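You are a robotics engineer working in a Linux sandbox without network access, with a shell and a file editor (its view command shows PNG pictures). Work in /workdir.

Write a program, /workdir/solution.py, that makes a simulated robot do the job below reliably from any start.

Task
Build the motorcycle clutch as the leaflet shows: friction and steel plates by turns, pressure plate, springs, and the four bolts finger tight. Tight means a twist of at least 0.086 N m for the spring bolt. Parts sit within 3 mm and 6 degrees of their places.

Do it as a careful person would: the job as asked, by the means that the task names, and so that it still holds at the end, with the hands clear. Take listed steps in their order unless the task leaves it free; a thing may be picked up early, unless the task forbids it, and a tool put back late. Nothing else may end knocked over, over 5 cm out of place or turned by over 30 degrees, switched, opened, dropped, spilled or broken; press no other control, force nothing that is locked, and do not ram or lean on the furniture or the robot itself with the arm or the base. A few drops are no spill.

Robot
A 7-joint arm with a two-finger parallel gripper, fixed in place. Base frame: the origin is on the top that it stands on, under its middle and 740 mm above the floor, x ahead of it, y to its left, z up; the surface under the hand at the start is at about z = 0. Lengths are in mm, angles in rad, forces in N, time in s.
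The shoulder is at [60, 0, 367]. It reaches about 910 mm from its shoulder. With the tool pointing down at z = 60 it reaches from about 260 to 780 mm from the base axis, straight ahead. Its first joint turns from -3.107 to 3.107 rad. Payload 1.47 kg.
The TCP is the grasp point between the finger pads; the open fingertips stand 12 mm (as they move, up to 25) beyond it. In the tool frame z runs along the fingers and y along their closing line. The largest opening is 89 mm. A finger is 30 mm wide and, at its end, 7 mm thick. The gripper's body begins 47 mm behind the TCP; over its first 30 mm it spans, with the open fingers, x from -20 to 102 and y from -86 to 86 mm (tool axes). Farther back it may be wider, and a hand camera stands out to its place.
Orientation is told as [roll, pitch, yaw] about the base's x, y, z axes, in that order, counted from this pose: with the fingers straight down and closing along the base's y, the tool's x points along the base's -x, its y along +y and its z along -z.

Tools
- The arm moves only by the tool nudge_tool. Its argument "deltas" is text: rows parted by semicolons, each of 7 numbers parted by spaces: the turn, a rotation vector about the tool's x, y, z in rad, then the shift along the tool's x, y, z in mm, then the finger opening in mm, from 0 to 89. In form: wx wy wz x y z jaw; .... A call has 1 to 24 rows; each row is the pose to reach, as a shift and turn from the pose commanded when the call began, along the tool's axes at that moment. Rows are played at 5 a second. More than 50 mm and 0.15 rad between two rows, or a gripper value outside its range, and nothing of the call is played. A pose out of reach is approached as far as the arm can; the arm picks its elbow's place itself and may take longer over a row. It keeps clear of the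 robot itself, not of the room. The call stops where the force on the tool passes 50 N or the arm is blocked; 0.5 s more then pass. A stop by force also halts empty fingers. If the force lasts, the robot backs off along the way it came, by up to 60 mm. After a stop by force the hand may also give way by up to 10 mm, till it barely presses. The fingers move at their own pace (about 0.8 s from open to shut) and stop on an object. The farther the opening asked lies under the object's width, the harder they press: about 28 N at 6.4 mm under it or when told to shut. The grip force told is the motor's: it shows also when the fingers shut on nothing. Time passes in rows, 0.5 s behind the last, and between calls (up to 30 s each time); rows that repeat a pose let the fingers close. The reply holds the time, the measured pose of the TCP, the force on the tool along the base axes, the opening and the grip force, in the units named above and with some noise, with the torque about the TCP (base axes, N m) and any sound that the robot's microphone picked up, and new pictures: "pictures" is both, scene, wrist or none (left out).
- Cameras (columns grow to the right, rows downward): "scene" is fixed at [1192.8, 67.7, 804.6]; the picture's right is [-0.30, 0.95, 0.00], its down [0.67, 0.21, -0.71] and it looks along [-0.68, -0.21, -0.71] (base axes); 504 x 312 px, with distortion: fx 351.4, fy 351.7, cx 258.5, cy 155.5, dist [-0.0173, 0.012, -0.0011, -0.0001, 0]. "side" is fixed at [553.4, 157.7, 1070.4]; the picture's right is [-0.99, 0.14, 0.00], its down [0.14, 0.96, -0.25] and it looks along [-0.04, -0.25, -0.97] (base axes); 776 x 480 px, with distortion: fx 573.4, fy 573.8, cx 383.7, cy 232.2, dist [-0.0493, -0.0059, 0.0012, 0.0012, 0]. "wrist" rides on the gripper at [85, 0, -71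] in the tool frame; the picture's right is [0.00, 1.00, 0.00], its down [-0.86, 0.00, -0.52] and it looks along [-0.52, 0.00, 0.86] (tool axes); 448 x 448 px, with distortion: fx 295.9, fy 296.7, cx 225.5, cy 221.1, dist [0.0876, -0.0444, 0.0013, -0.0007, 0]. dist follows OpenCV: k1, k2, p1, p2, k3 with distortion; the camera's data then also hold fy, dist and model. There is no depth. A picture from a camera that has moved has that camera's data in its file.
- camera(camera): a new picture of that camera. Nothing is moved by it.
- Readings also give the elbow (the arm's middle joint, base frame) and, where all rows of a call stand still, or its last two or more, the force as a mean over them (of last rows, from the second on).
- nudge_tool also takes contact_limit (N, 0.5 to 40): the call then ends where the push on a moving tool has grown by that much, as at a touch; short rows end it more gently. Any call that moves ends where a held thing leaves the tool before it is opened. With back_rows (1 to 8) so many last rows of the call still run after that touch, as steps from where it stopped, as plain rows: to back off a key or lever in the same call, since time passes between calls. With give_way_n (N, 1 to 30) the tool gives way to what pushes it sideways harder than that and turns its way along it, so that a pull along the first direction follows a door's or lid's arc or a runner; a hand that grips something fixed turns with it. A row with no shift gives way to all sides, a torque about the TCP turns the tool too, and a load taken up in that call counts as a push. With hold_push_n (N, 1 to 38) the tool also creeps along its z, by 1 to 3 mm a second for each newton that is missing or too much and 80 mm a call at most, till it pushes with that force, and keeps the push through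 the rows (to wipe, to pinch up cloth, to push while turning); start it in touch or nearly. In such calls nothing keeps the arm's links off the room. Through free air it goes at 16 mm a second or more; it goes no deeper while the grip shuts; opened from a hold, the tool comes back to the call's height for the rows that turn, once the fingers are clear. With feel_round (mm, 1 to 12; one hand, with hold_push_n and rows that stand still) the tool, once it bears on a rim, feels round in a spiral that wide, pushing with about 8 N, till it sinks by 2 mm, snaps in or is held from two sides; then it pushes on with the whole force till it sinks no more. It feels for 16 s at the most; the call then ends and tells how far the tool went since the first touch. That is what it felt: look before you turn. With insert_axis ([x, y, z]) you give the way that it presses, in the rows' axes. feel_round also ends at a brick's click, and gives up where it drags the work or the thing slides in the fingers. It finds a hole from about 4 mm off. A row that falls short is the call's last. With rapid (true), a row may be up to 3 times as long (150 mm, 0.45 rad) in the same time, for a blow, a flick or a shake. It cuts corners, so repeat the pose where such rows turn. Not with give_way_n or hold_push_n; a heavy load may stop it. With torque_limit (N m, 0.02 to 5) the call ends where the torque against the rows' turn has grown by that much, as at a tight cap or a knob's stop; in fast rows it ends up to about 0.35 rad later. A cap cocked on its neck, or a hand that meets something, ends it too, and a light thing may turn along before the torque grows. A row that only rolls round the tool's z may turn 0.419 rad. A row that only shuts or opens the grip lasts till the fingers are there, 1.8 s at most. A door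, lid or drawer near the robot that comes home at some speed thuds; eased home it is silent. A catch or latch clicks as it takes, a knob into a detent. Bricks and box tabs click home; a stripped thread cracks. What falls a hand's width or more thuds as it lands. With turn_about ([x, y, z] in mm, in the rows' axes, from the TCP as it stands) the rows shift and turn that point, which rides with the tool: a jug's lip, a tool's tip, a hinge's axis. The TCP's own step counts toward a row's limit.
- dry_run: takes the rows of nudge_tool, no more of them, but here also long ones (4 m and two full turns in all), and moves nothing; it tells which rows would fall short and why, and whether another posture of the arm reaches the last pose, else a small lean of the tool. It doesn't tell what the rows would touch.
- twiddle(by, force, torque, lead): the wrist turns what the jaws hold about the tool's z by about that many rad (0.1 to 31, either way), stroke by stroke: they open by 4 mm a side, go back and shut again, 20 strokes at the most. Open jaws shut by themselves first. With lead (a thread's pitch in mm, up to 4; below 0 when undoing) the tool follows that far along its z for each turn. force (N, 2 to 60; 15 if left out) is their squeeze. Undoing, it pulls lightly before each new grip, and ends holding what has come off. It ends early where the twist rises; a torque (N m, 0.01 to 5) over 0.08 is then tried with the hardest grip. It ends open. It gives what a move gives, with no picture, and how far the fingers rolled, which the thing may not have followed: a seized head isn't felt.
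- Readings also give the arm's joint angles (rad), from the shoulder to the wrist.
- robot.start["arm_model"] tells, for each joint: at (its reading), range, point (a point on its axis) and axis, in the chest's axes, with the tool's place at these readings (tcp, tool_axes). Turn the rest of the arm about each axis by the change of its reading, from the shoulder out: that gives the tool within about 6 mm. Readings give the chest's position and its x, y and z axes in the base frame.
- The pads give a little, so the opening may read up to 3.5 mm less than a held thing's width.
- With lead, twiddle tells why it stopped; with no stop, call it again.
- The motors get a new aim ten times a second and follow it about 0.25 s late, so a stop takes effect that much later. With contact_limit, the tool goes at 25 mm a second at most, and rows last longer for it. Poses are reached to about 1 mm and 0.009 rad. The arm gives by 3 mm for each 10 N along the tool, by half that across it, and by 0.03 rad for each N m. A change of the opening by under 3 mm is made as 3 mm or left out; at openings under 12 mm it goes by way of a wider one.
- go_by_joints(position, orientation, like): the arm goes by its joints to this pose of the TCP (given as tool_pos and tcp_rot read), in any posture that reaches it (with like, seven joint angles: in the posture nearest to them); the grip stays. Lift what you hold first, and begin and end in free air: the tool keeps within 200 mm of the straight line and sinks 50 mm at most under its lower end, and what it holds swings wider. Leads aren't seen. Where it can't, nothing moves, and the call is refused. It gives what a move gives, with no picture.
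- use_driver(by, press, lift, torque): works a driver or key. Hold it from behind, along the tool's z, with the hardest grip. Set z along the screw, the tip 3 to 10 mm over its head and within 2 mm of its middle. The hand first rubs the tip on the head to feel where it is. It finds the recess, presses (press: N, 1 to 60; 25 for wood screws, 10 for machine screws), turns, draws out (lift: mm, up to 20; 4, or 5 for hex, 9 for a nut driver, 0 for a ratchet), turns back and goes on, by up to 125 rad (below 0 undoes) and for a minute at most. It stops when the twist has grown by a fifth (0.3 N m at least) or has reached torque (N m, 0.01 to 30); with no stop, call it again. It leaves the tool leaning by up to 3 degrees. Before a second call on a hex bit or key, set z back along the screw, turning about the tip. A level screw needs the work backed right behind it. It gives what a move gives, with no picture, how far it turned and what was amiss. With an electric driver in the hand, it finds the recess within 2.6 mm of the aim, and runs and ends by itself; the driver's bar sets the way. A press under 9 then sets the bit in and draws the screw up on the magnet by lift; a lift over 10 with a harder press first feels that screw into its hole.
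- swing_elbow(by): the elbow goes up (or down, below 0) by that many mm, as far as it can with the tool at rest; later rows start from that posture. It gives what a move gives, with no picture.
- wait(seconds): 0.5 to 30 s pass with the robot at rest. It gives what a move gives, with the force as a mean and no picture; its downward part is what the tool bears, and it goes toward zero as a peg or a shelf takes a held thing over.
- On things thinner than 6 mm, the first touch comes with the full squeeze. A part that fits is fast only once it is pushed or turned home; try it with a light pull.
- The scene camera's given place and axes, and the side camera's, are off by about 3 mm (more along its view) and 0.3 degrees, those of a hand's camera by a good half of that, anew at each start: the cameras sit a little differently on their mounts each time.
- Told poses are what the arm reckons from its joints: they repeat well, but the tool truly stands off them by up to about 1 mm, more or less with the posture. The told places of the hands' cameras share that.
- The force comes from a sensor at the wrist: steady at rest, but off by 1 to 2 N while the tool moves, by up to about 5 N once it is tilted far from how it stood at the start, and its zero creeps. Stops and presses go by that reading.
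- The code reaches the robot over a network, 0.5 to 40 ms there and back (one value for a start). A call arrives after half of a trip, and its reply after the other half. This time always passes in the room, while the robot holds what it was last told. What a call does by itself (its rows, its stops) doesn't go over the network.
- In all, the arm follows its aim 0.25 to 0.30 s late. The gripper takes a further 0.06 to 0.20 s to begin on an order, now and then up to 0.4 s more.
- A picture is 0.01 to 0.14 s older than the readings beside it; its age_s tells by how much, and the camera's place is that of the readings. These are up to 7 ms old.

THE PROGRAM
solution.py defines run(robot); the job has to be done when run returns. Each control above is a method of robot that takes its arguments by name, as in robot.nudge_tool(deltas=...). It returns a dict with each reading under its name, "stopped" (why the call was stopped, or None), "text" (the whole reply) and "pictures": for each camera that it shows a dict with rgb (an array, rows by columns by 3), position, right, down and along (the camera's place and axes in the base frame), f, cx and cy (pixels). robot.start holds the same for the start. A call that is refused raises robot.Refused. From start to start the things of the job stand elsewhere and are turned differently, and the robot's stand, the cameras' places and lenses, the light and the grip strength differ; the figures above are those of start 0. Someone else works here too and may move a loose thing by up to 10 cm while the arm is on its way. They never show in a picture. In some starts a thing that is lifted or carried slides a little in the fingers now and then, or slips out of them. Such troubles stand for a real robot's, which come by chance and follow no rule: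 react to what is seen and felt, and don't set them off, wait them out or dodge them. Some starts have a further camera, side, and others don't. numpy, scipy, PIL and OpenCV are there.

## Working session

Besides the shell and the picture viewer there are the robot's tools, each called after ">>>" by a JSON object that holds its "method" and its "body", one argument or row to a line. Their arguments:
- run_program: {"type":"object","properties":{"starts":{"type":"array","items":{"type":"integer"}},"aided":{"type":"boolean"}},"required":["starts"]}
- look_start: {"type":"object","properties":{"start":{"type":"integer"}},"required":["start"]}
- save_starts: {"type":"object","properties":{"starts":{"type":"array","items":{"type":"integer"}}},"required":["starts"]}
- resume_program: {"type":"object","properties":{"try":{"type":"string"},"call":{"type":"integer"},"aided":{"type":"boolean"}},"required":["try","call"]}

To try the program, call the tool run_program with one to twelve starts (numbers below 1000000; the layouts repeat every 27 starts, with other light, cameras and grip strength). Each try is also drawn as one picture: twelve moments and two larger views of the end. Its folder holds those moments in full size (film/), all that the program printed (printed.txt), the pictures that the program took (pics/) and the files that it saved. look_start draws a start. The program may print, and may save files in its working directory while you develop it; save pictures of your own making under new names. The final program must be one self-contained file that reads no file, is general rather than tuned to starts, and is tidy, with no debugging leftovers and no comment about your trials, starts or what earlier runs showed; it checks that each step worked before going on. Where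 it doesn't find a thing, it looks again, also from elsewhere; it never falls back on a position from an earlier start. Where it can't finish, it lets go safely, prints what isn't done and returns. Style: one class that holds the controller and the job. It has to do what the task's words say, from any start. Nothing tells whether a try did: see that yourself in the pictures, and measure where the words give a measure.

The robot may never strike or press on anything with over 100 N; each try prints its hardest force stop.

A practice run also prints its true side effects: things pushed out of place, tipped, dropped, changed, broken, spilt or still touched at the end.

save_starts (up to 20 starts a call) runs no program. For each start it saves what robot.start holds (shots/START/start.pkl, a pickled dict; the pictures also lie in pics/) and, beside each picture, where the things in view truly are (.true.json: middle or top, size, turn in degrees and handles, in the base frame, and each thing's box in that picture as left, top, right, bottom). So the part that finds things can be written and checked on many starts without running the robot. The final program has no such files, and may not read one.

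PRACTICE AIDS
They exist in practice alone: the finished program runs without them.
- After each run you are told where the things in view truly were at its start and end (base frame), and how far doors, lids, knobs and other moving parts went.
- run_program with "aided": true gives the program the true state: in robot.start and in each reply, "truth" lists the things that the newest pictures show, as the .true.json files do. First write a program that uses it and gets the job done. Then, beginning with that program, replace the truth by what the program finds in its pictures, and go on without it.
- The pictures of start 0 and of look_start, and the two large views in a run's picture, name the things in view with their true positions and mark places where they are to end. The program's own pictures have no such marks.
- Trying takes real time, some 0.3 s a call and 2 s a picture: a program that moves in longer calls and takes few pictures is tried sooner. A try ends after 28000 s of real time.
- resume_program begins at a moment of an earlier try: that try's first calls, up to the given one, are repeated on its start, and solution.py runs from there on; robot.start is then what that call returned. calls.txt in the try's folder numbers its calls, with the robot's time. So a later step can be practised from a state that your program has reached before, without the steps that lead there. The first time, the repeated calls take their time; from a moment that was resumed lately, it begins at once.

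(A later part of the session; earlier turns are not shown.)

View /workdir/v/scene1.png

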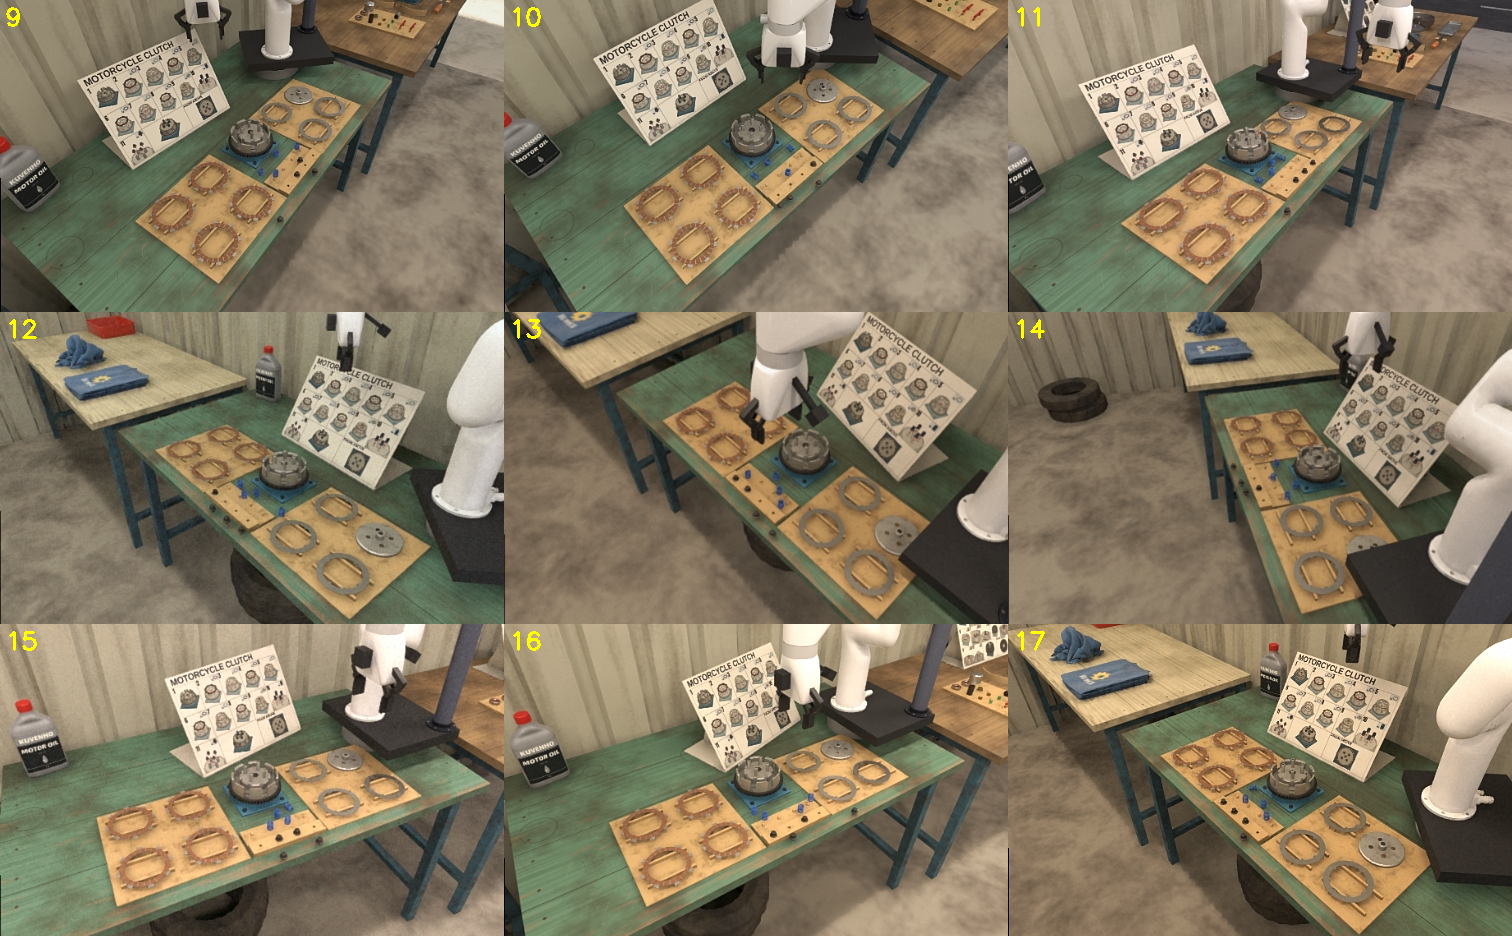

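View /workdir/v/scene2.png

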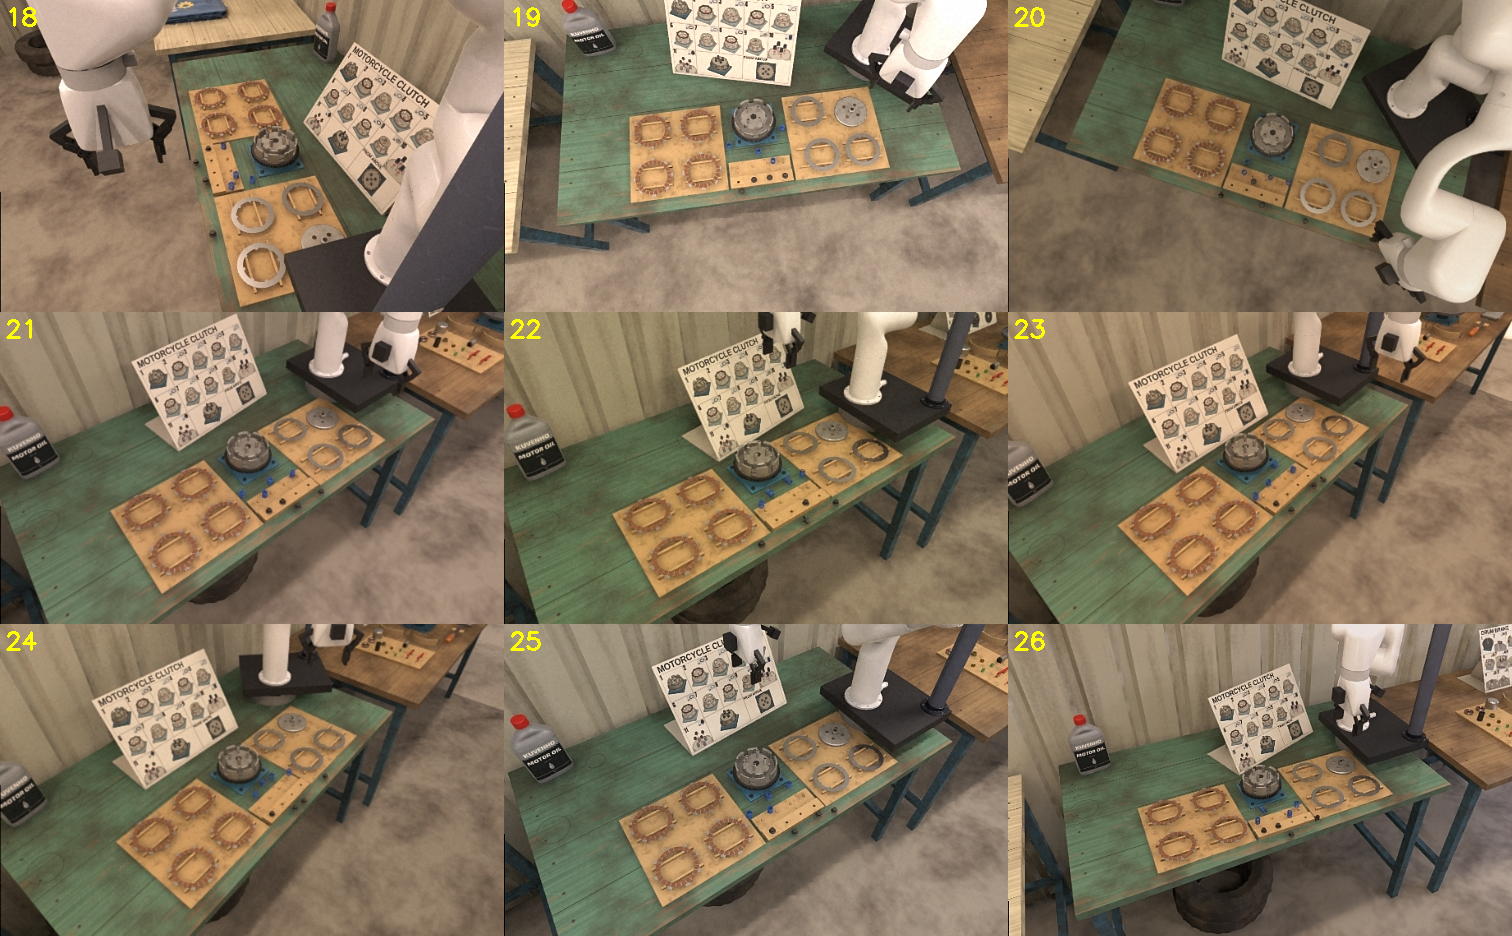

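```bash
cd /workdir; mkdir -p dev; cat > dev/base.py <<'EOF'
import numpy as np, cv2, pickle, os, time
from scipy.spatial.transform import Rotation as Rot

R0 = np.diag([-1.0, 1.0, -1.0])
CAM = np.array([85.0, 0, -71.0])

def rz(a): return Rot.from_rotvec([0, 0, a]).as_matrix()
def ry(a): return Rot.from_rotvec([0, a, 0]).as_matrix()
def rx(a): return Rot.from_rotvec([a, 0, 0]).as_matrix()
def rpy2R(r): return Rot.from_euler('xyz', r).as_matrix() @ R0
def R2rpy(R): return Rot.from_matrix(R @ R0.T).as_euler('xyz')

class Base:
    def __init__(self, robot):
        self.r = robot
        self.take(robot.start)
        self.jaw = float(np.clip(robot.start['gripper_width'], 0, 89))
        self.n = 0
    def take(self, d):
        self.d = d
        self.p = np.array(d['tool_pos'], float)
        self.R = rpy2R(d['tcp_rot'])
        return d
    def rows(self, p, R, jaw=None, step=45, astep=0.14):
        jaw = self.jaw if jaw is None else jaw
        dp = self.R.T @ (np.array(p, float) - self.p)
        w = Rot.from_matrix(self.R.T @ R).as_rotvec()
        n = int(max(1, np.ceil(np.linalg.norm(dp) / step), np.ceil(np.linalg.norm(w) / astep)))
        return [list(w * k / n) + list(dp * k / n) + [jaw] for k in range(1, n + 1)]
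    def fmt(self, rows): return '; '.join(' '.join('%.4f' % v for v in r) for r in rows)
    def move(self, p, R=None, jaw=None, step=45, astep=0.14, hold=0, **kw):
        R = self.R if R is None else R
        if jaw is not None: self.jaw = jaw
        while True:
            rows = self.rows(p, R, None, step, astep)
            more = len(rows) + hold > 24
            rows = rows[:20] if more else rows + [rows[-1]] * hold
            d = self.take(self.r.nudge_tool(deltas=self.fmt(rows), **kw))
            if d['stopped'] or not more: break
        return d
    def show(self, tag=''):
        d = self.d
        print(tag, 't', d['t'], 'p', d['tool_pos'], 'r', d['tcp_rot'], 'F', d['contact_force'], 'T', d['torque'], 'w', d['gripper_width'], 'g', d['grip_force'], 'q', d['joint angles'], 'stop', d['stopped'])
    def snap(self, tag, cam='wrist'):
        d = self.r.camera(camera=cam)
        pic = d['pictures'][cam]
        pickle.dump(dict(pic=pic, p=self.p, R=self.R, truth=d.get('truth')), open(f'{tag}.pkl', 'wb'))
        cv2.imwrite(f'{tag}.png', pic['rgb'][:, :, ::-1])
        return pic
    def view_pose(self, target, dist, yaw, lean):
        """camera looks at target from dist; tool leaned about its y"""
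        R = rz(yaw) @ ry(lean) @ R0
        along = R @ np.array([-0.519, 0, 0.855])
        return np.array(target, float) - along * dist - R @ CAM, R
EOF
cat > dev/e1.py <<'EOF'
def run(robot):
    print(os.getcwd(), os.listdir('.'), os.path.exists('/workdir/dev/base.py'))
    print([k for k in dir(robot) if not k.startswith('_')])
    b = Base(robot)
    b.show()
    print(robot.start.get('truth'))
    b.move([480, 150, 300], R0); b.show()
    print(b.d['text'])
    # leaflet
    for i,x in enumerate([400, 510, 620]):
        p, R = b.view_pose([x, -190, 120], 260, -np.pi/2, -0.1)
        b.move(p, R); b.show(); b.snap(f'leaf{i}')
    p, R = b.view_pose([510, 30, 40], 250, 0, 0.3)
    b.move([480,100,300], R0)
    b.move(p, R); b.show(); b.snap('basket0')
    print(robot.dry_run(deltas='0 0 0 -500 0 100 89')['text'])
EOF
cat dev/base.py dev/e1.py > solution.py
```

```text
(no output)
```

>>> {"method": "run_program", "body": {
  "starts": [3],
  "aided": true
}}

```text
start 3: the program ran to its end; ended at 12 s after 11 calls; force stops 0; side effects: none; picture: runs/003_start3/film.png
truly, at the start (base frame, mm): friction plate middle [695.0, 157.0, 18.0], turned 180.0 degrees; steel plate middle [313.0, 158.0, 17.0], turned -176.0 degrees; friction plate middle [695.0, -3.0, 18.0], turned 180.0 degrees; steel plate middle [325.0, -3.0, 17.0], turned 180.0 degrees; friction plate middle [850.0, 157.0, 18.0], turned 180.0 degrees; steel plate middle [170.0, 157.0, 17.0], turned 180.0 degrees; friction plate middle [850.0, -3.0, 18.0], turned 180.0 degrees; pressure plate middle [189.0, -8.0, 18.0], turned -174.0 degrees; clutch spring middle [563.0, 154.0, 17.0], turned -59.0 degrees; clutch spring middle [491.0, 145.0, 17.0], turned -93.0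 degrees; clutch spring middle [432.0, 123.0, 11.0], turned 49.0 degrees; clutch spring middle [426.0, 67.0, 8.0], turned -92.0 degrees; spring bolt middle [573.0, 257.0, 11.0], turned 99.0 degrees; spring bolt middle [612.0, 249.0, 11.0], turned 59.0 degrees; spring bolt middle [485.0, 209.0, 14.0], turned 180.0 degrees; spring bolt middle [445.0, 251.0, 11.0], turned 50.0 degrees
truly, at the end (base frame, mm): friction plate middle [695.0, 157.0, 18.0], turned 180.0 degrees; steel plate middle [313.0, 158.0, 17.0], turned -176.0 degrees; friction plate middle [695.0, -3.0, 18.0], turned 180.0 degrees; steel plate middle [325.0, -3.0, 17.0], turned 180.0 degrees; friction plate middle [850.0, 157.0, 18.0], turned 180.0 degrees; steel plate middle [170.0, 157.0, 17.0], turned 180.0 degrees; friction plate middle [850.0, -3.0, 18.0], turned 180.0 degrees; pressure plate middle [189.0, -8.0, 18.0], turned -174.0 degrees; clutch spring middle [563.0, 154.0, 17.0], turned -59.0 degrees; clutch spring middle [491.0, 145.0, 17.0], turned -93.0 degrees; clutch spring middle [432.0, 123.0, 11.0], turned 49.0 degrees; clutch spring middle [426.0, 67.0, 8.0], turned -92.0 degrees; spring bolt middle [573.0, 257.0, 11.0], turned 99.0 degrees; spring bolt middle [612.0, 249.0, 11.0], turned 59.0 degrees; spring bolt middle [485.0, 209.0, 14.0], turned 180.0 degrees; spring bolt middle [445.0, 251.0, 11.0], turned 50.0 degrees
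4.0, 17.0], 'size': [17.0, 17.0, 22.0], 'yaw': -59.0, 'tilt': 0, 'foot_top_z': [6.0, 28.0]}, {'name': 'clutch spring', 'centre': [491.0, 145.0, 17.0], 'size': [17.0, 17.0, 22.0], 'yaw': -93.0, 'tilt': 0, 'foot_top_z': [6.0, 28.0]}, {'name': 'clutch spring', 'centre': [432.0, 123.0, 11.0], 'size': [17.0, 17.0, 22.0], 'yaw': 49.0, 'tilt': 0, 'foot_top_z': [0.0, 22.0]}, {'name': 'clutch spring', 'centre': [426.0, 67.0, 8.0], 'size': [17.0, 17.0, 22.0], 'yaw': -92.0, 'tilt': 90, 'foot_top_z': [-3.0, 19.0]}, {'name': 'spring bolt', 'centre': [573.0, 257.0, 11.0], 'size': [19.0, 19.0, 22.0], 'yaw': 99.0, 'tilt': 0, 'foot_top_z': [0.0, 22.0]}, {'name': 'spring bolt', 'centre': [612.0, 249.0, 11.0], 'size': [19.0, 19.0, 22.0], 'yaw': 59.0, 'tilt': 0, 'foot_top_z': [0.0, 22.0]}, {'name': 'spring bolt', 'centre': [485.0, 209.0, 14.0], 'size': [19.0, 19.0, 22.0], 'yaw': 180.0, 'tilt': 0, 'foot_top_z': [3.0, 25.0]}, {'name': 'spring bolt', 'centre': [445.0, 251.0, 11.0], 'size': [19.0, 19.0, 22.0], 'yaw': 50.0, 'tilt': 0, 'foot_top_z': [0.0, 22.0]}]
 t 1.8 p [480.4, 150.0, 300.1] r [0.002, 0.002, 0.0] F [-0.1, 0.0, 0.2] T [0.01, -0.02, 0.01] w 88.8 g 0.1 q [0.469, -0.047, -0.126, 2.173, -0.003, 1.016, -2.796] stop None
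t: 1.8
tool_pos: [480.4, 150.0, 300.1]
tcp_rot: [0.002, 0.002, 0.0]
contact_force: [-0.1, 0.0, 0.2]
torque: [0.01, -0.02, 0.01]
gripper_width: 88.8
grip_force: 0.1
joint angles: [0.469, -0.047, -0.126, 2.173, -0.003, 1.016, -2.796]
elbow: [96.9, 10.9, 662.0]
joints allow a turn about the tool's z of: [5.76, -0.175]
chest position: [0.0, 0.0, 367.0]
chest axes: [[1.0, 0.0, 0.0], [0.0, 1.0, 0.0], [0.0, 0.0, 1.0]]
 t 4.8 p [400.2, -125.3, 266.3] r [0.002, -0.099, -1.571] F [-0.2, 0.1, 0.4] T [-0.02, -0.03, 0.01] w 88.8 g 0.1 q [-0.002, -0.318, -0.297, 2.543, -0.243, 0.888, -1.705] stop None
 t 6.1 p [510.7, -124.6, 265.1] r [0.0, -0.102, -1.568] F [-0.2, 0.0, 0.6] T [0.03, -0.04, 0.0] w 88.8 g 0.1 q [0.052, 0.052, -0.286, 2.176, -0.108, 0.894, -1.74] stop None
 t 7.3 p [619.3, -126.4, 265.1] r [-0.002, -0.102, -1.568] F [-0.1, -0.1, 0.2] T [0.01, -0.01, 0.0] w 88.8 g 0.1 q [0.024, 0.396, -0.248, 1.723, -0.007, 1.014, -1.773] stop None
 t 11.6 p [509.0, 29.4, 188.9] r [0.0, 0.3, -0.007] F [0.7, -0.5, -0.3] T [0.09, 0.11, -0.03] w 88.8 g 0.1 q [-0.054, 0.344, 0.119, 1.984, -0.019, 1.115, -3.06] stop None
would fall short: row 1 (row 1: joint 7 at its end (1 is at the shoulder); short by 284.0 mm and 0.0 rad; no clear posture reaches the last pose from here)
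```

```bash
cd /workdir; ls runs/003_start3 runs/003_start3/*/; head -c 1200 runs/003_start3/printed.txt; cat runs/003_start3/calls.txt | cut -c1-200
```

```text
runs/003_start3:
basket0.pkl
basket0.png
calls.txt
film
film.png
leaf0.pkl
leaf0.png
leaf1.pkl
leaf1.png
leaf2.pkl
leaf2.png
pics
printed.txt
solution.py

runs/003_start3/film/:
00_0s.png
01_0s.png
02_6s.png
03_6s.png
04_6s.png
05_6s.png
06_12s.png
07_12s.png
08_12s.png
09_12s.png
10_12s.png
11_12s.png

runs/003_start3/pics/:
000_scene.json
000_scene.png
000_side.json
000_side.png
000_wrist.json
000_wrist.png
003_wrist.json
003_wrist.png
006_wrist.json
006_wrist.png
008_wrist.json
008_wrist.png
012_wrist.json
012_wrist.png
/workdir/runs/003_start3 ['.link', 'solution.py', 'printed.txt', 'pics'] True
['Refused', 'start']
 t 0.0 p [379.9, 374.6, 364.6] r [0.0, 0.0, -0.002] F [0.0, 0.0, 0.0] T [0.0, 0.0, 0.0] w 88.8 g 0.1 q [0.742, 0.056, 0.126, 1.868, -0.007, 1.22, -2.271] stop None
[{'name': 'friction plate', 'centre': [695.0, 157.0, 18.0], 'size': [126.0, 126.0, 3.0], 'yaw': 180.0, 'tilt': 0, 'foot_top_z': [16.0, 19.0]}, {'name': 'steel plate', 'centre': [313.0, 158.0, 17.0], 'size': [113.0, 113.0, 2.0], 'yaw': -176.0, 'tilt': 0, 'foot_top_z': [16.0, 18.0]}, {'name': 'friction plate', 'centre': [695.0, -3.0, 18.0], 'size': [126.0, 126.0, 3.0], 'yaw': 180.0, 'tilt': 0, 'foot_top_z': [16.0, 19.0]}, {'name': 'steel plate', 'centre': [325.0, -3.0, 17.0], 'size': [113.0, 113.0, 2.0], 'yaw': 180.0, 'tilt': 0, 'foot_top_z': [16.0, 18.0]}, {'name': 'friction plate', 'centre': [850.0, 157.0, 18.0], 'size': [126.0, 126.0, 3.0], 'yaw': 180.0, 'tilt': 0, 'foot_top_z': [16.0, 19.0]}, {'name': 'steel plate', 'centre': [170.0, 157.0, 17.0], 'size': [113.0, 113.0, 2.0], 'yaw': 180.0, 'tilt': 0, 'foot_top_z': [16.0, 18.0]}, {'name':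 'friction plate', 'centre': [850.0, -3.0, 18.0], 'size': [126.0, 126.0, 3.0], 'yaw': 1 1.8 s nudge_tool
2 4.8 s nudge_tool
3 4.8 s camera
4 6.1 s nudge_tool
5 6.1 s camera
6 7.3 s nudge_tool
7 7.3 s camera
8 10.3 s nudge_tool
9 11.6 s nudge_tool
10 11.6 s camera
11 11.7 s dry_run
```

```bash
cd /workdir; cat > dev/mont.py <<'EOF'
import sys, cv2, numpy as np
# usage: mont.py out cols scale files...
out, cols, sc = sys.argv[1], int(sys.argv[2]), float(sys.argv[3])
ims=[]
for f in sys.argv[4:]:
    crop=None
    if '@' in f:
        f,c=f.split('@'); crop=list(map(int,c.split(',')))
    im=cv2.imread(f)
    if crop: im=im[crop[1]:crop[3],crop[0]:crop[2]]
    im=cv2.resize(im,None,fx=sc,fy=sc,interpolation=cv2.INTER_CUBIC)
    cv2.putText(im,f.split('/')[-1][:-4],(3,14),0,0.5,(0,255,255),1)
    ims.append(im)
H=max(i.shape[0] for i in ims); W=max(i.shape[1] for i in ims)
ims=[cv2.copyMakeBorder(i,0,H-i.shape[0],0,W-i.shape[1],0) for i in ims]
while len(ims)%cols: ims.append(ims[0]*0)
cv2.imwrite(out,np.vstack([np.hstack(ims[i:i+cols]) for i in range(0,len(ims),cols)]))
EOF
R=runs/003_start3; python3 dev/mont.py v/m.png 2 1.8 $R/leaf0.png $R/leaf1.png $R/leaf2.png $R/basket0.png
```

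```text
(no output)
```

View /workdir/v/m.png

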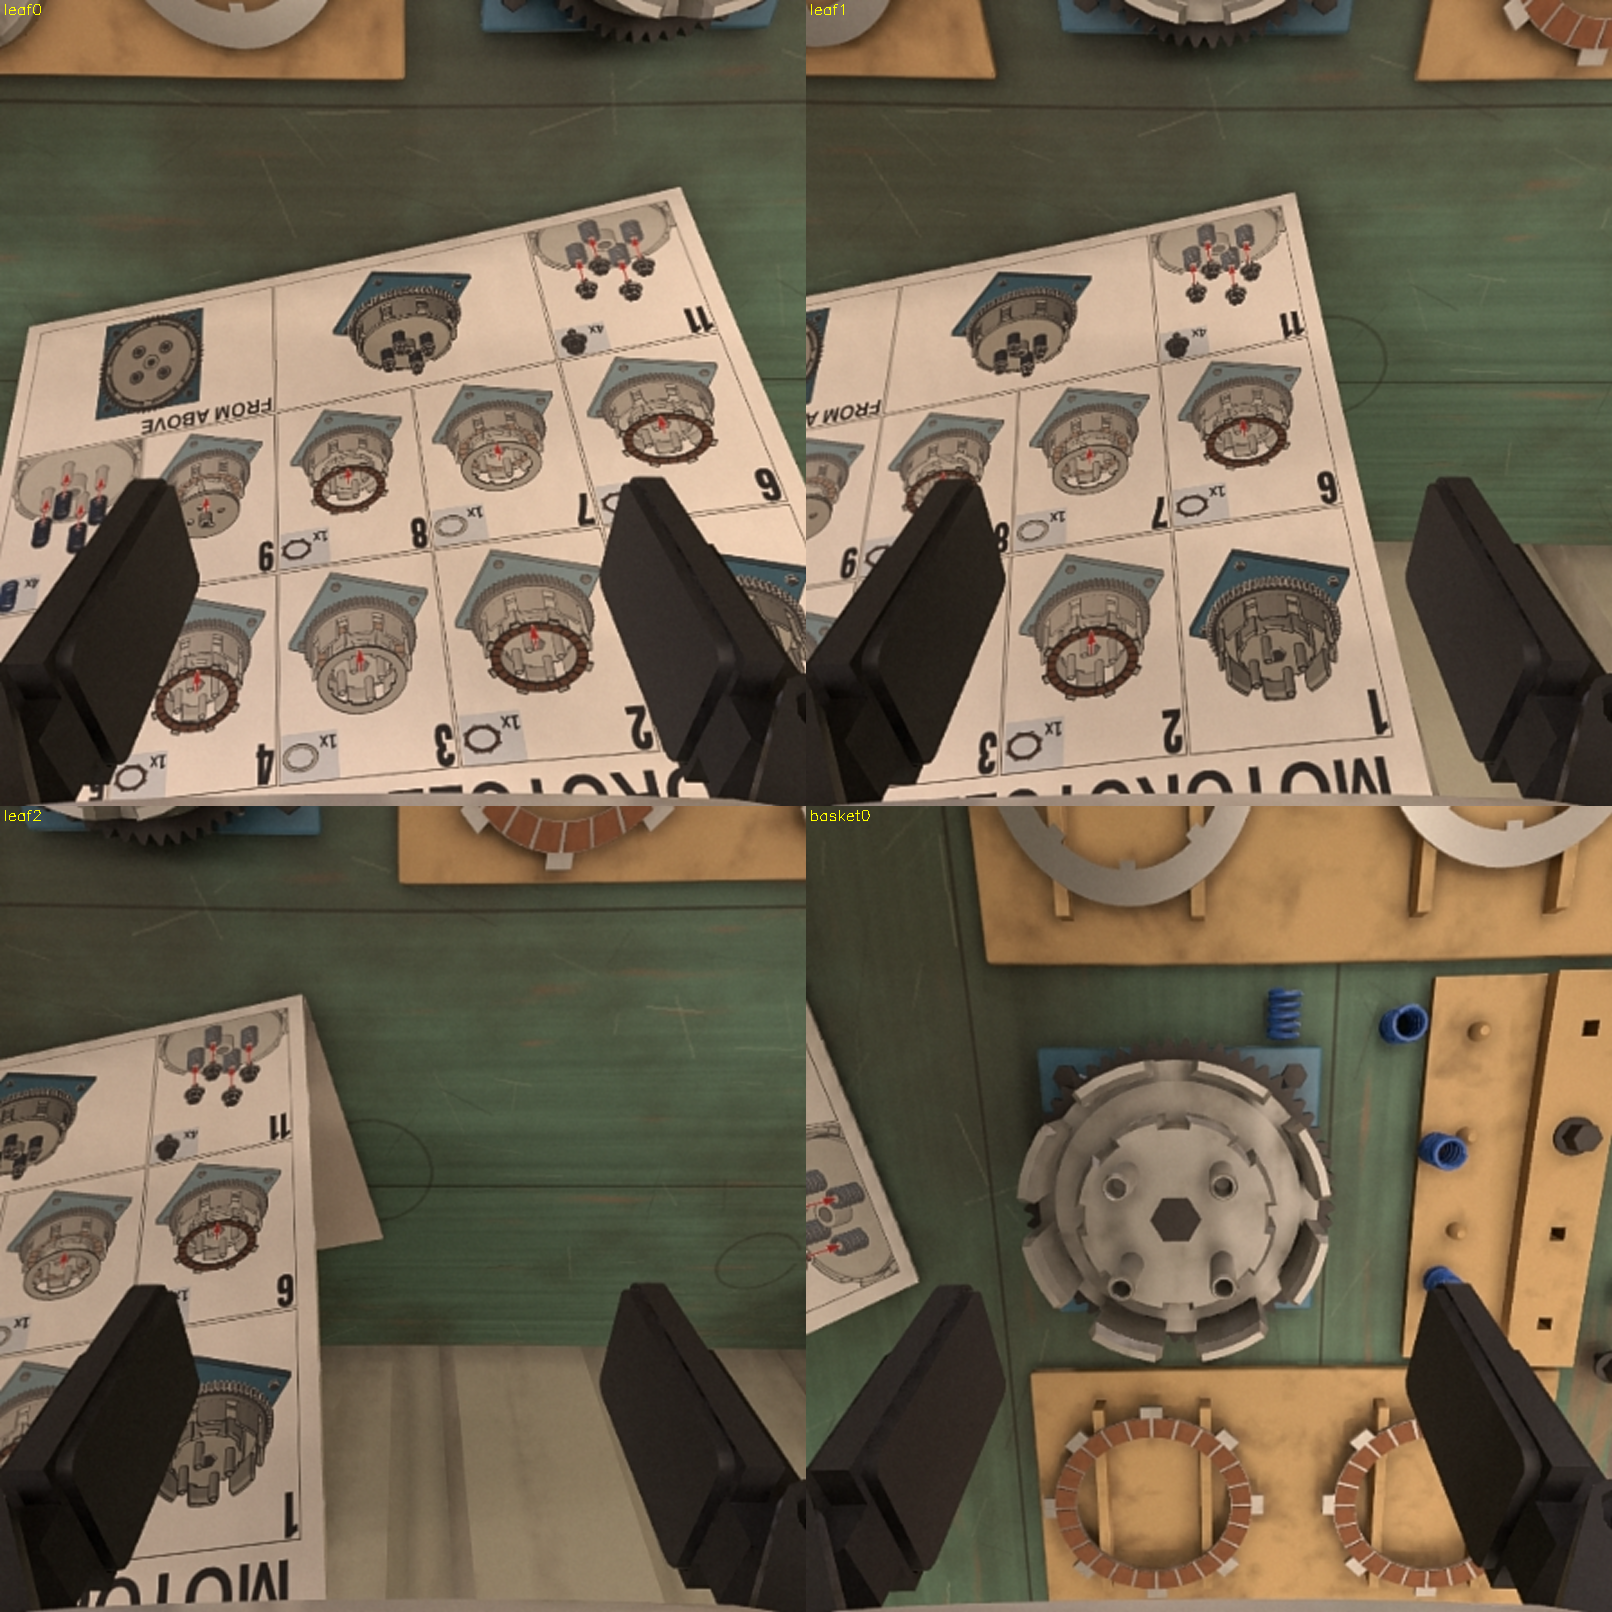

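```bash
cd /workdir; cat > dev/e2.py <<'EOF'
def run(robot):
    b = Base(robot)
    def go(p,R):
        b.move(p,R,astep=0.14); 
        b.move(p,R,hold=1); b.show()
    def turn_to(yaw_from, yaw_to, p):
        for y in np.linspace(yaw_from,yaw_to,4)[1:]:
            b.move(p, rz(y)@R0)
    turn_to(0,-np.pi,[480,150,300])
    B=[511,20,40]
    # lean>0 makes the camera look more straight down
    for i,(yaw,lean,dist) in enumerate([(-np.pi,0.545,190),(-np.pi,0.0,190),(-np.pi*0.75,0.0,190),(-np.pi/2,0.545,190),(-np.pi/2,0.0,190),(-np.pi/2,-0.35,200),(-np.pi*.25,0.1,190),(-np.pi*.75,0.1,190),(-np.pi*1.25,0.1,190),(-np.pi*1.5,0.2,190)]):
        p,R=b.view_pose(B,dist,yaw,lean); go(p,R); b.snap(f'b{i}')
    p,R=b.view_pose(B,220,-np.pi,0.3); go(p,R)
    for tag,T,dist,lean in [('f0',[695,157,18],170,0.545),('f1',[695,157,18],170,0.0),('s0',[325,-3,18],170,0.0),('s1',[313,158,18],170,0.3),('s2',[325,-3,18],170,0.5),('p0',[189,-8,18],260,-0.1),('p1',[189,-8,18],300,0.0),
        ('r0',[511,200,15],200,0.4),('r1',[445,251,11],150,-0.2),('r2',[430,100,11],160,0.0),('r3',[590,250,11],150,-0.2)]:
        p,R=b.view_pose(T,dist,-np.pi,lean)
        b.move(b.p+[0,0,60]); b.move(p+[0,0,60],R)
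        go(p,R); b.snap(tag)
EOF
cat dev/base.py dev/e2.py > solution.py; python3 - <<'EOF'
import sys; sys.path.insert(0,'dev')
from base import *
b=Base.__new__(Base)
for a in [([511,20,40],190,-np.pi,0.545),([511,20,40],190,-np.pi,0),([511,20,40],200,-np.pi/2,-0.35),([511,20,40],190,-np.pi*1.5,0.2),([189,-8,18],260,-np.pi,-0.1),([445,251,11],150,-np.pi,-0.2),([695,157,18],170,-np.pi,0.545)]:
    p,R=b.view_pose(*a); print(p.round(), (p+R@CAM).round(), R[:,2].round(2))
EOF
```

```text
[475.  20. 125.] [511.  20. 230.] [ 0.52  0.   -0.86]
[525.  20. 131.] [610.  20. 202.] [ 0.  0. -1.]
[511.  72. 127.] [511. 176. 165.] [ 0.   -0.34 -0.94]
[511.  25. 132.] [511. -44. 219.] [ 0.   -0.2  -0.98]
[254.  -8. 164.] [345.  -8. 226.] [-0.1 -0.  -1. ]
[449. 251.  69.] [547. 251. 121.] [-0.2  -0.   -0.98]
[659. 157.  83.] [695. 157. 188.] [ 0.52  0.   -0.86]
```

>>> {"method": "run_program", "body": {
  "starts": [3],
  "aided": true
}}

```text
start 3: the program ran to its end; ended at 93 s after 90 calls; force stops 0; side effects: none; picture: runs/004_start3/film.png
truly, at the start (base frame, mm): friction plate middle [695.0, 157.0, 18.0], turned 180.0 degrees; steel plate middle [313.0, 158.0, 17.0], turned -176.0 degrees; friction plate middle [695.0, -3.0, 18.0], turned 180.0 degrees; steel plate middle [325.0, -3.0, 17.0], turned 180.0 degrees; friction plate middle [850.0, 157.0, 18.0], turned 180.0 degrees; steel plate middle [170.0, 157.0, 17.0], turned 180.0 degrees; friction plate middle [850.0, -3.0, 18.0], turned 180.0 degrees; pressure plate middle [189.0, -8.0, 18.0], turned -174.0 degrees; clutch spring middle [563.0, 154.0, 17.0], turned -59.0 degrees; clutch spring middle [491.0, 145.0, 17.0], turned -93.0 degrees; clutch spring middle [432.0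, 123.0, 11.0], turned 49.0 degrees; clutch spring middle [426.0, 67.0, 8.0], turned -92.0 degrees; spring bolt middle [573.0, 257.0, 11.0], turned 99.0 degrees; spring bolt middle [612.0, 249.0, 11.0], turned 59.0 degrees; spring bolt middle [485.0, 209.0, 14.0], turned 180.0 degrees; spring bolt middle [445.0, 251.0, 11.0], turned 50.0 degrees
truly, at the end (base frame, mm): friction plate middle [695.0, 157.0, 18.0], turned 180.0 degrees; steel plate middle [313.0, 158.0, 17.0], turned -176.0 degrees; friction plate middle [695.0, -3.0, 18.0], turned 180.0 degrees; steel plate middle [325.0, -3.0, 17.0], turned 180.0 degrees; friction plate middle [850.0, 157.0, 18.0], turned 180.0 degrees; steel plate middle [170.0, 157.0, 17.0], turned 180.0 degrees; friction plate middle [850.0, -3.0, 18.0], turned 180.0 degrees; pressure plate middle [189.0, -8.0, 18.0], turned -174.0 degrees; clutch spring middle [563.0, 154.0, 17.0], turned -59.0 degrees; clutch spring middle [491.0, 145.0, 17.0], turned -93.0 degrees; clutch spring middle [432.0, 123.0, 11.0], turned 49.0 degrees; clutch spring middle [426.0, 67.0, 8.0], turned -92.0 degrees; spring bolt middle [573.0, 257.0, 11.0], turned 99.0 degrees; spring bolt middle [612.0, 249.0, 11.0], turned 59.0 degrees; spring bolt middle [485.0, 209.0, 14.0], turned 180.0 degrees; spring bolt middle [445.0, 251.0, 11.0], turned 50.0 degrees
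 w 88.8 g 0.0 q [-0.374, 0.291, 0.387, 2.375, -0.082, 0.422, -0.724] stop None
 t 34.2 p [514.7, 17.2, 132.5] r [0.002, 0.099, 2.358] F [0.1, 0.3, 0.4] T [-0.04, 0.03, -0.01] w 88.8 g 0.1 q [0.087, 0.272, -0.033, 2.361, -0.154, 0.447, 0.976] stop None
 t 37.0 p [511.1, 25.0, 132.2] r [0.004, 0.199, 1.569] F [0.1, 0.1, 0.5] T [-0.01, 0.01, -0.01] w 88.8 g 0.0 q [0.288, 0.309, -0.169, 2.285, -0.262, 0.597, 1.918] stop None
 t 40.9 p [504.4, 20.5, 160.0] r [-0.003, 0.297, 3.136] F [-0.6, 0.7, 0.4] T [-0.11, -0.06, -0.03] w 88.8 g 0.0 q [-0.115, 0.117, 0.141, 2.59, -0.15, 0.14, 0.171] stop None
 t 45.4 p [658.6, 157.3, 81.8] r [0.002, 0.546, 3.14] F [-0.5, 0.9, 1.1] T [-0.12, 0.02, -0.07] w 88.8 g 0.1 q [0.539, 0.768, -0.377, 1.984, -0.703, -0.133, 1.056] stop None
 t 49.8 p [698.6, 156.8, 92.5] r [0.0, 0.002, -3.139] F [0.2, 0.2, 0.0] T [-0.03, 0.03, 0.0] w 88.8 g 0.2 q [0.033, 0.967, 0.302, 1.314, -0.318, 0.906, 0.407] stop None
 t 55.2 p [328.7, -3.6, 91.5] r [-0.005, 0.003, 3.14] F [0.0, 0.1, 0.0] T [-0.01, 0.01, 0.0] w 88.8 g 0.0 q [-0.363, -0.002, 0.354, 2.957, 0.033, 0.185, -0.038] stop None
 t 61.2 p [293.6, 157.0, 89.9] r [-0.001, 0.299, -3.14] F [-0.4, 0.7, 0.8] T [-0.1, -0.02, -0.03] w 88.8 g 0.1 q [1.073, 0.099, -0.62, 2.813, -1.888, 0.075, 2.34] stop None
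 t 65.6 p [292.4, -2.9, 84.6] r [0.005, 0.504, -3.14] F [-1.0, 1.2, 0.6] T [-0.17, -0.08, -0.09] w 88.8 g 0.0 q [1.201, -0.41, -1.702, 3.035, -2.805, 0.412, 2.199] stop None
 t 70.9 p [253.9, -7.7, 163.2] r [0.0, -0.099, 3.142] F [0.3, 0.2, -0.1] T [-0.03, 0.06, 0.0] w 88.8 g 0.0 q [-1.719, -0.389, 1.461, 2.655, -2.578, -0.717, 2.391] stop None
 t 74.6 p [259.6, -7.9, 203.5] r [0.007, 0.002, 3.142] F [0.0, 0.1, 0.0] T [-0.01, 0.0, 0.0] w 88.8 g 0.1 q [-1.347, -0.499, 1.023, 2.691, -2.553, -0.813, 2.33] stop None
 t 79.9 p [489.9, 200.2, 114.6] r [0.0, 0.403, 3.14] F [-1.0, 0.9, 0.8] T [-0.13, -0.08, -0.05] w 88.8 g 0.0 q [-1.808, -0.791, 2.035, 2.15, -1.827, -0.51, 2.484] stop None
 t 84.4 p [449.2, 251.0, 68.5] r [0.0, -0.197, -3.136] F [0.3, -0.1, -0.6] T [0.02, 0.06, -0.01] w 88.8 g 0.2 q [-2.103, -1.278, 2.136, 1.408, -2.035, -1.288, 2.971] stop None
 t 88.8 p [427.8, 99.6, 76.8] r [0.002, 0.004, 3.14] F [0.0, 0.1, 0.1] T [-0.02, 0.0, 0.0] w 88.8 g 0.1 q [-2.121, -0.925, 2.091, 2.112, -1.991, -0.859, 2.386] stop None
 t 93.2 p [551.2, 212.7, 127.0] r [-0.002, -0.143, -3.138] F [0.2, 0.1, -0.1] T [-0.02, 0.04, -0.01] w 88.8 g 0.0 q [-2.421, -1.524, 1.71, 0.798, -1.709, -1.648, 3.07] stop None
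```

```bash
cd /workdir; R=runs/004_start3; python3 dev/mont.py v/m.png 2 2.2 $R/b0.png@40,40,408,380 $R/b1.png@40,40,408,380 $R/b2.png@40,40,408,380 $R/b5.png@40,40,408,380;  python3 dev/mont.py v/m2.png 3 1.5 $R/f0.png@40,40,408,380 $R/s2.png@40,40,408,380 $R/p0.png@40,40,408,380 $R/r0.png@40,40,408,380 $R/r1.png@40,40,408,380 $R/r2.png@40,40,408,380
```

```text
(no output)
```

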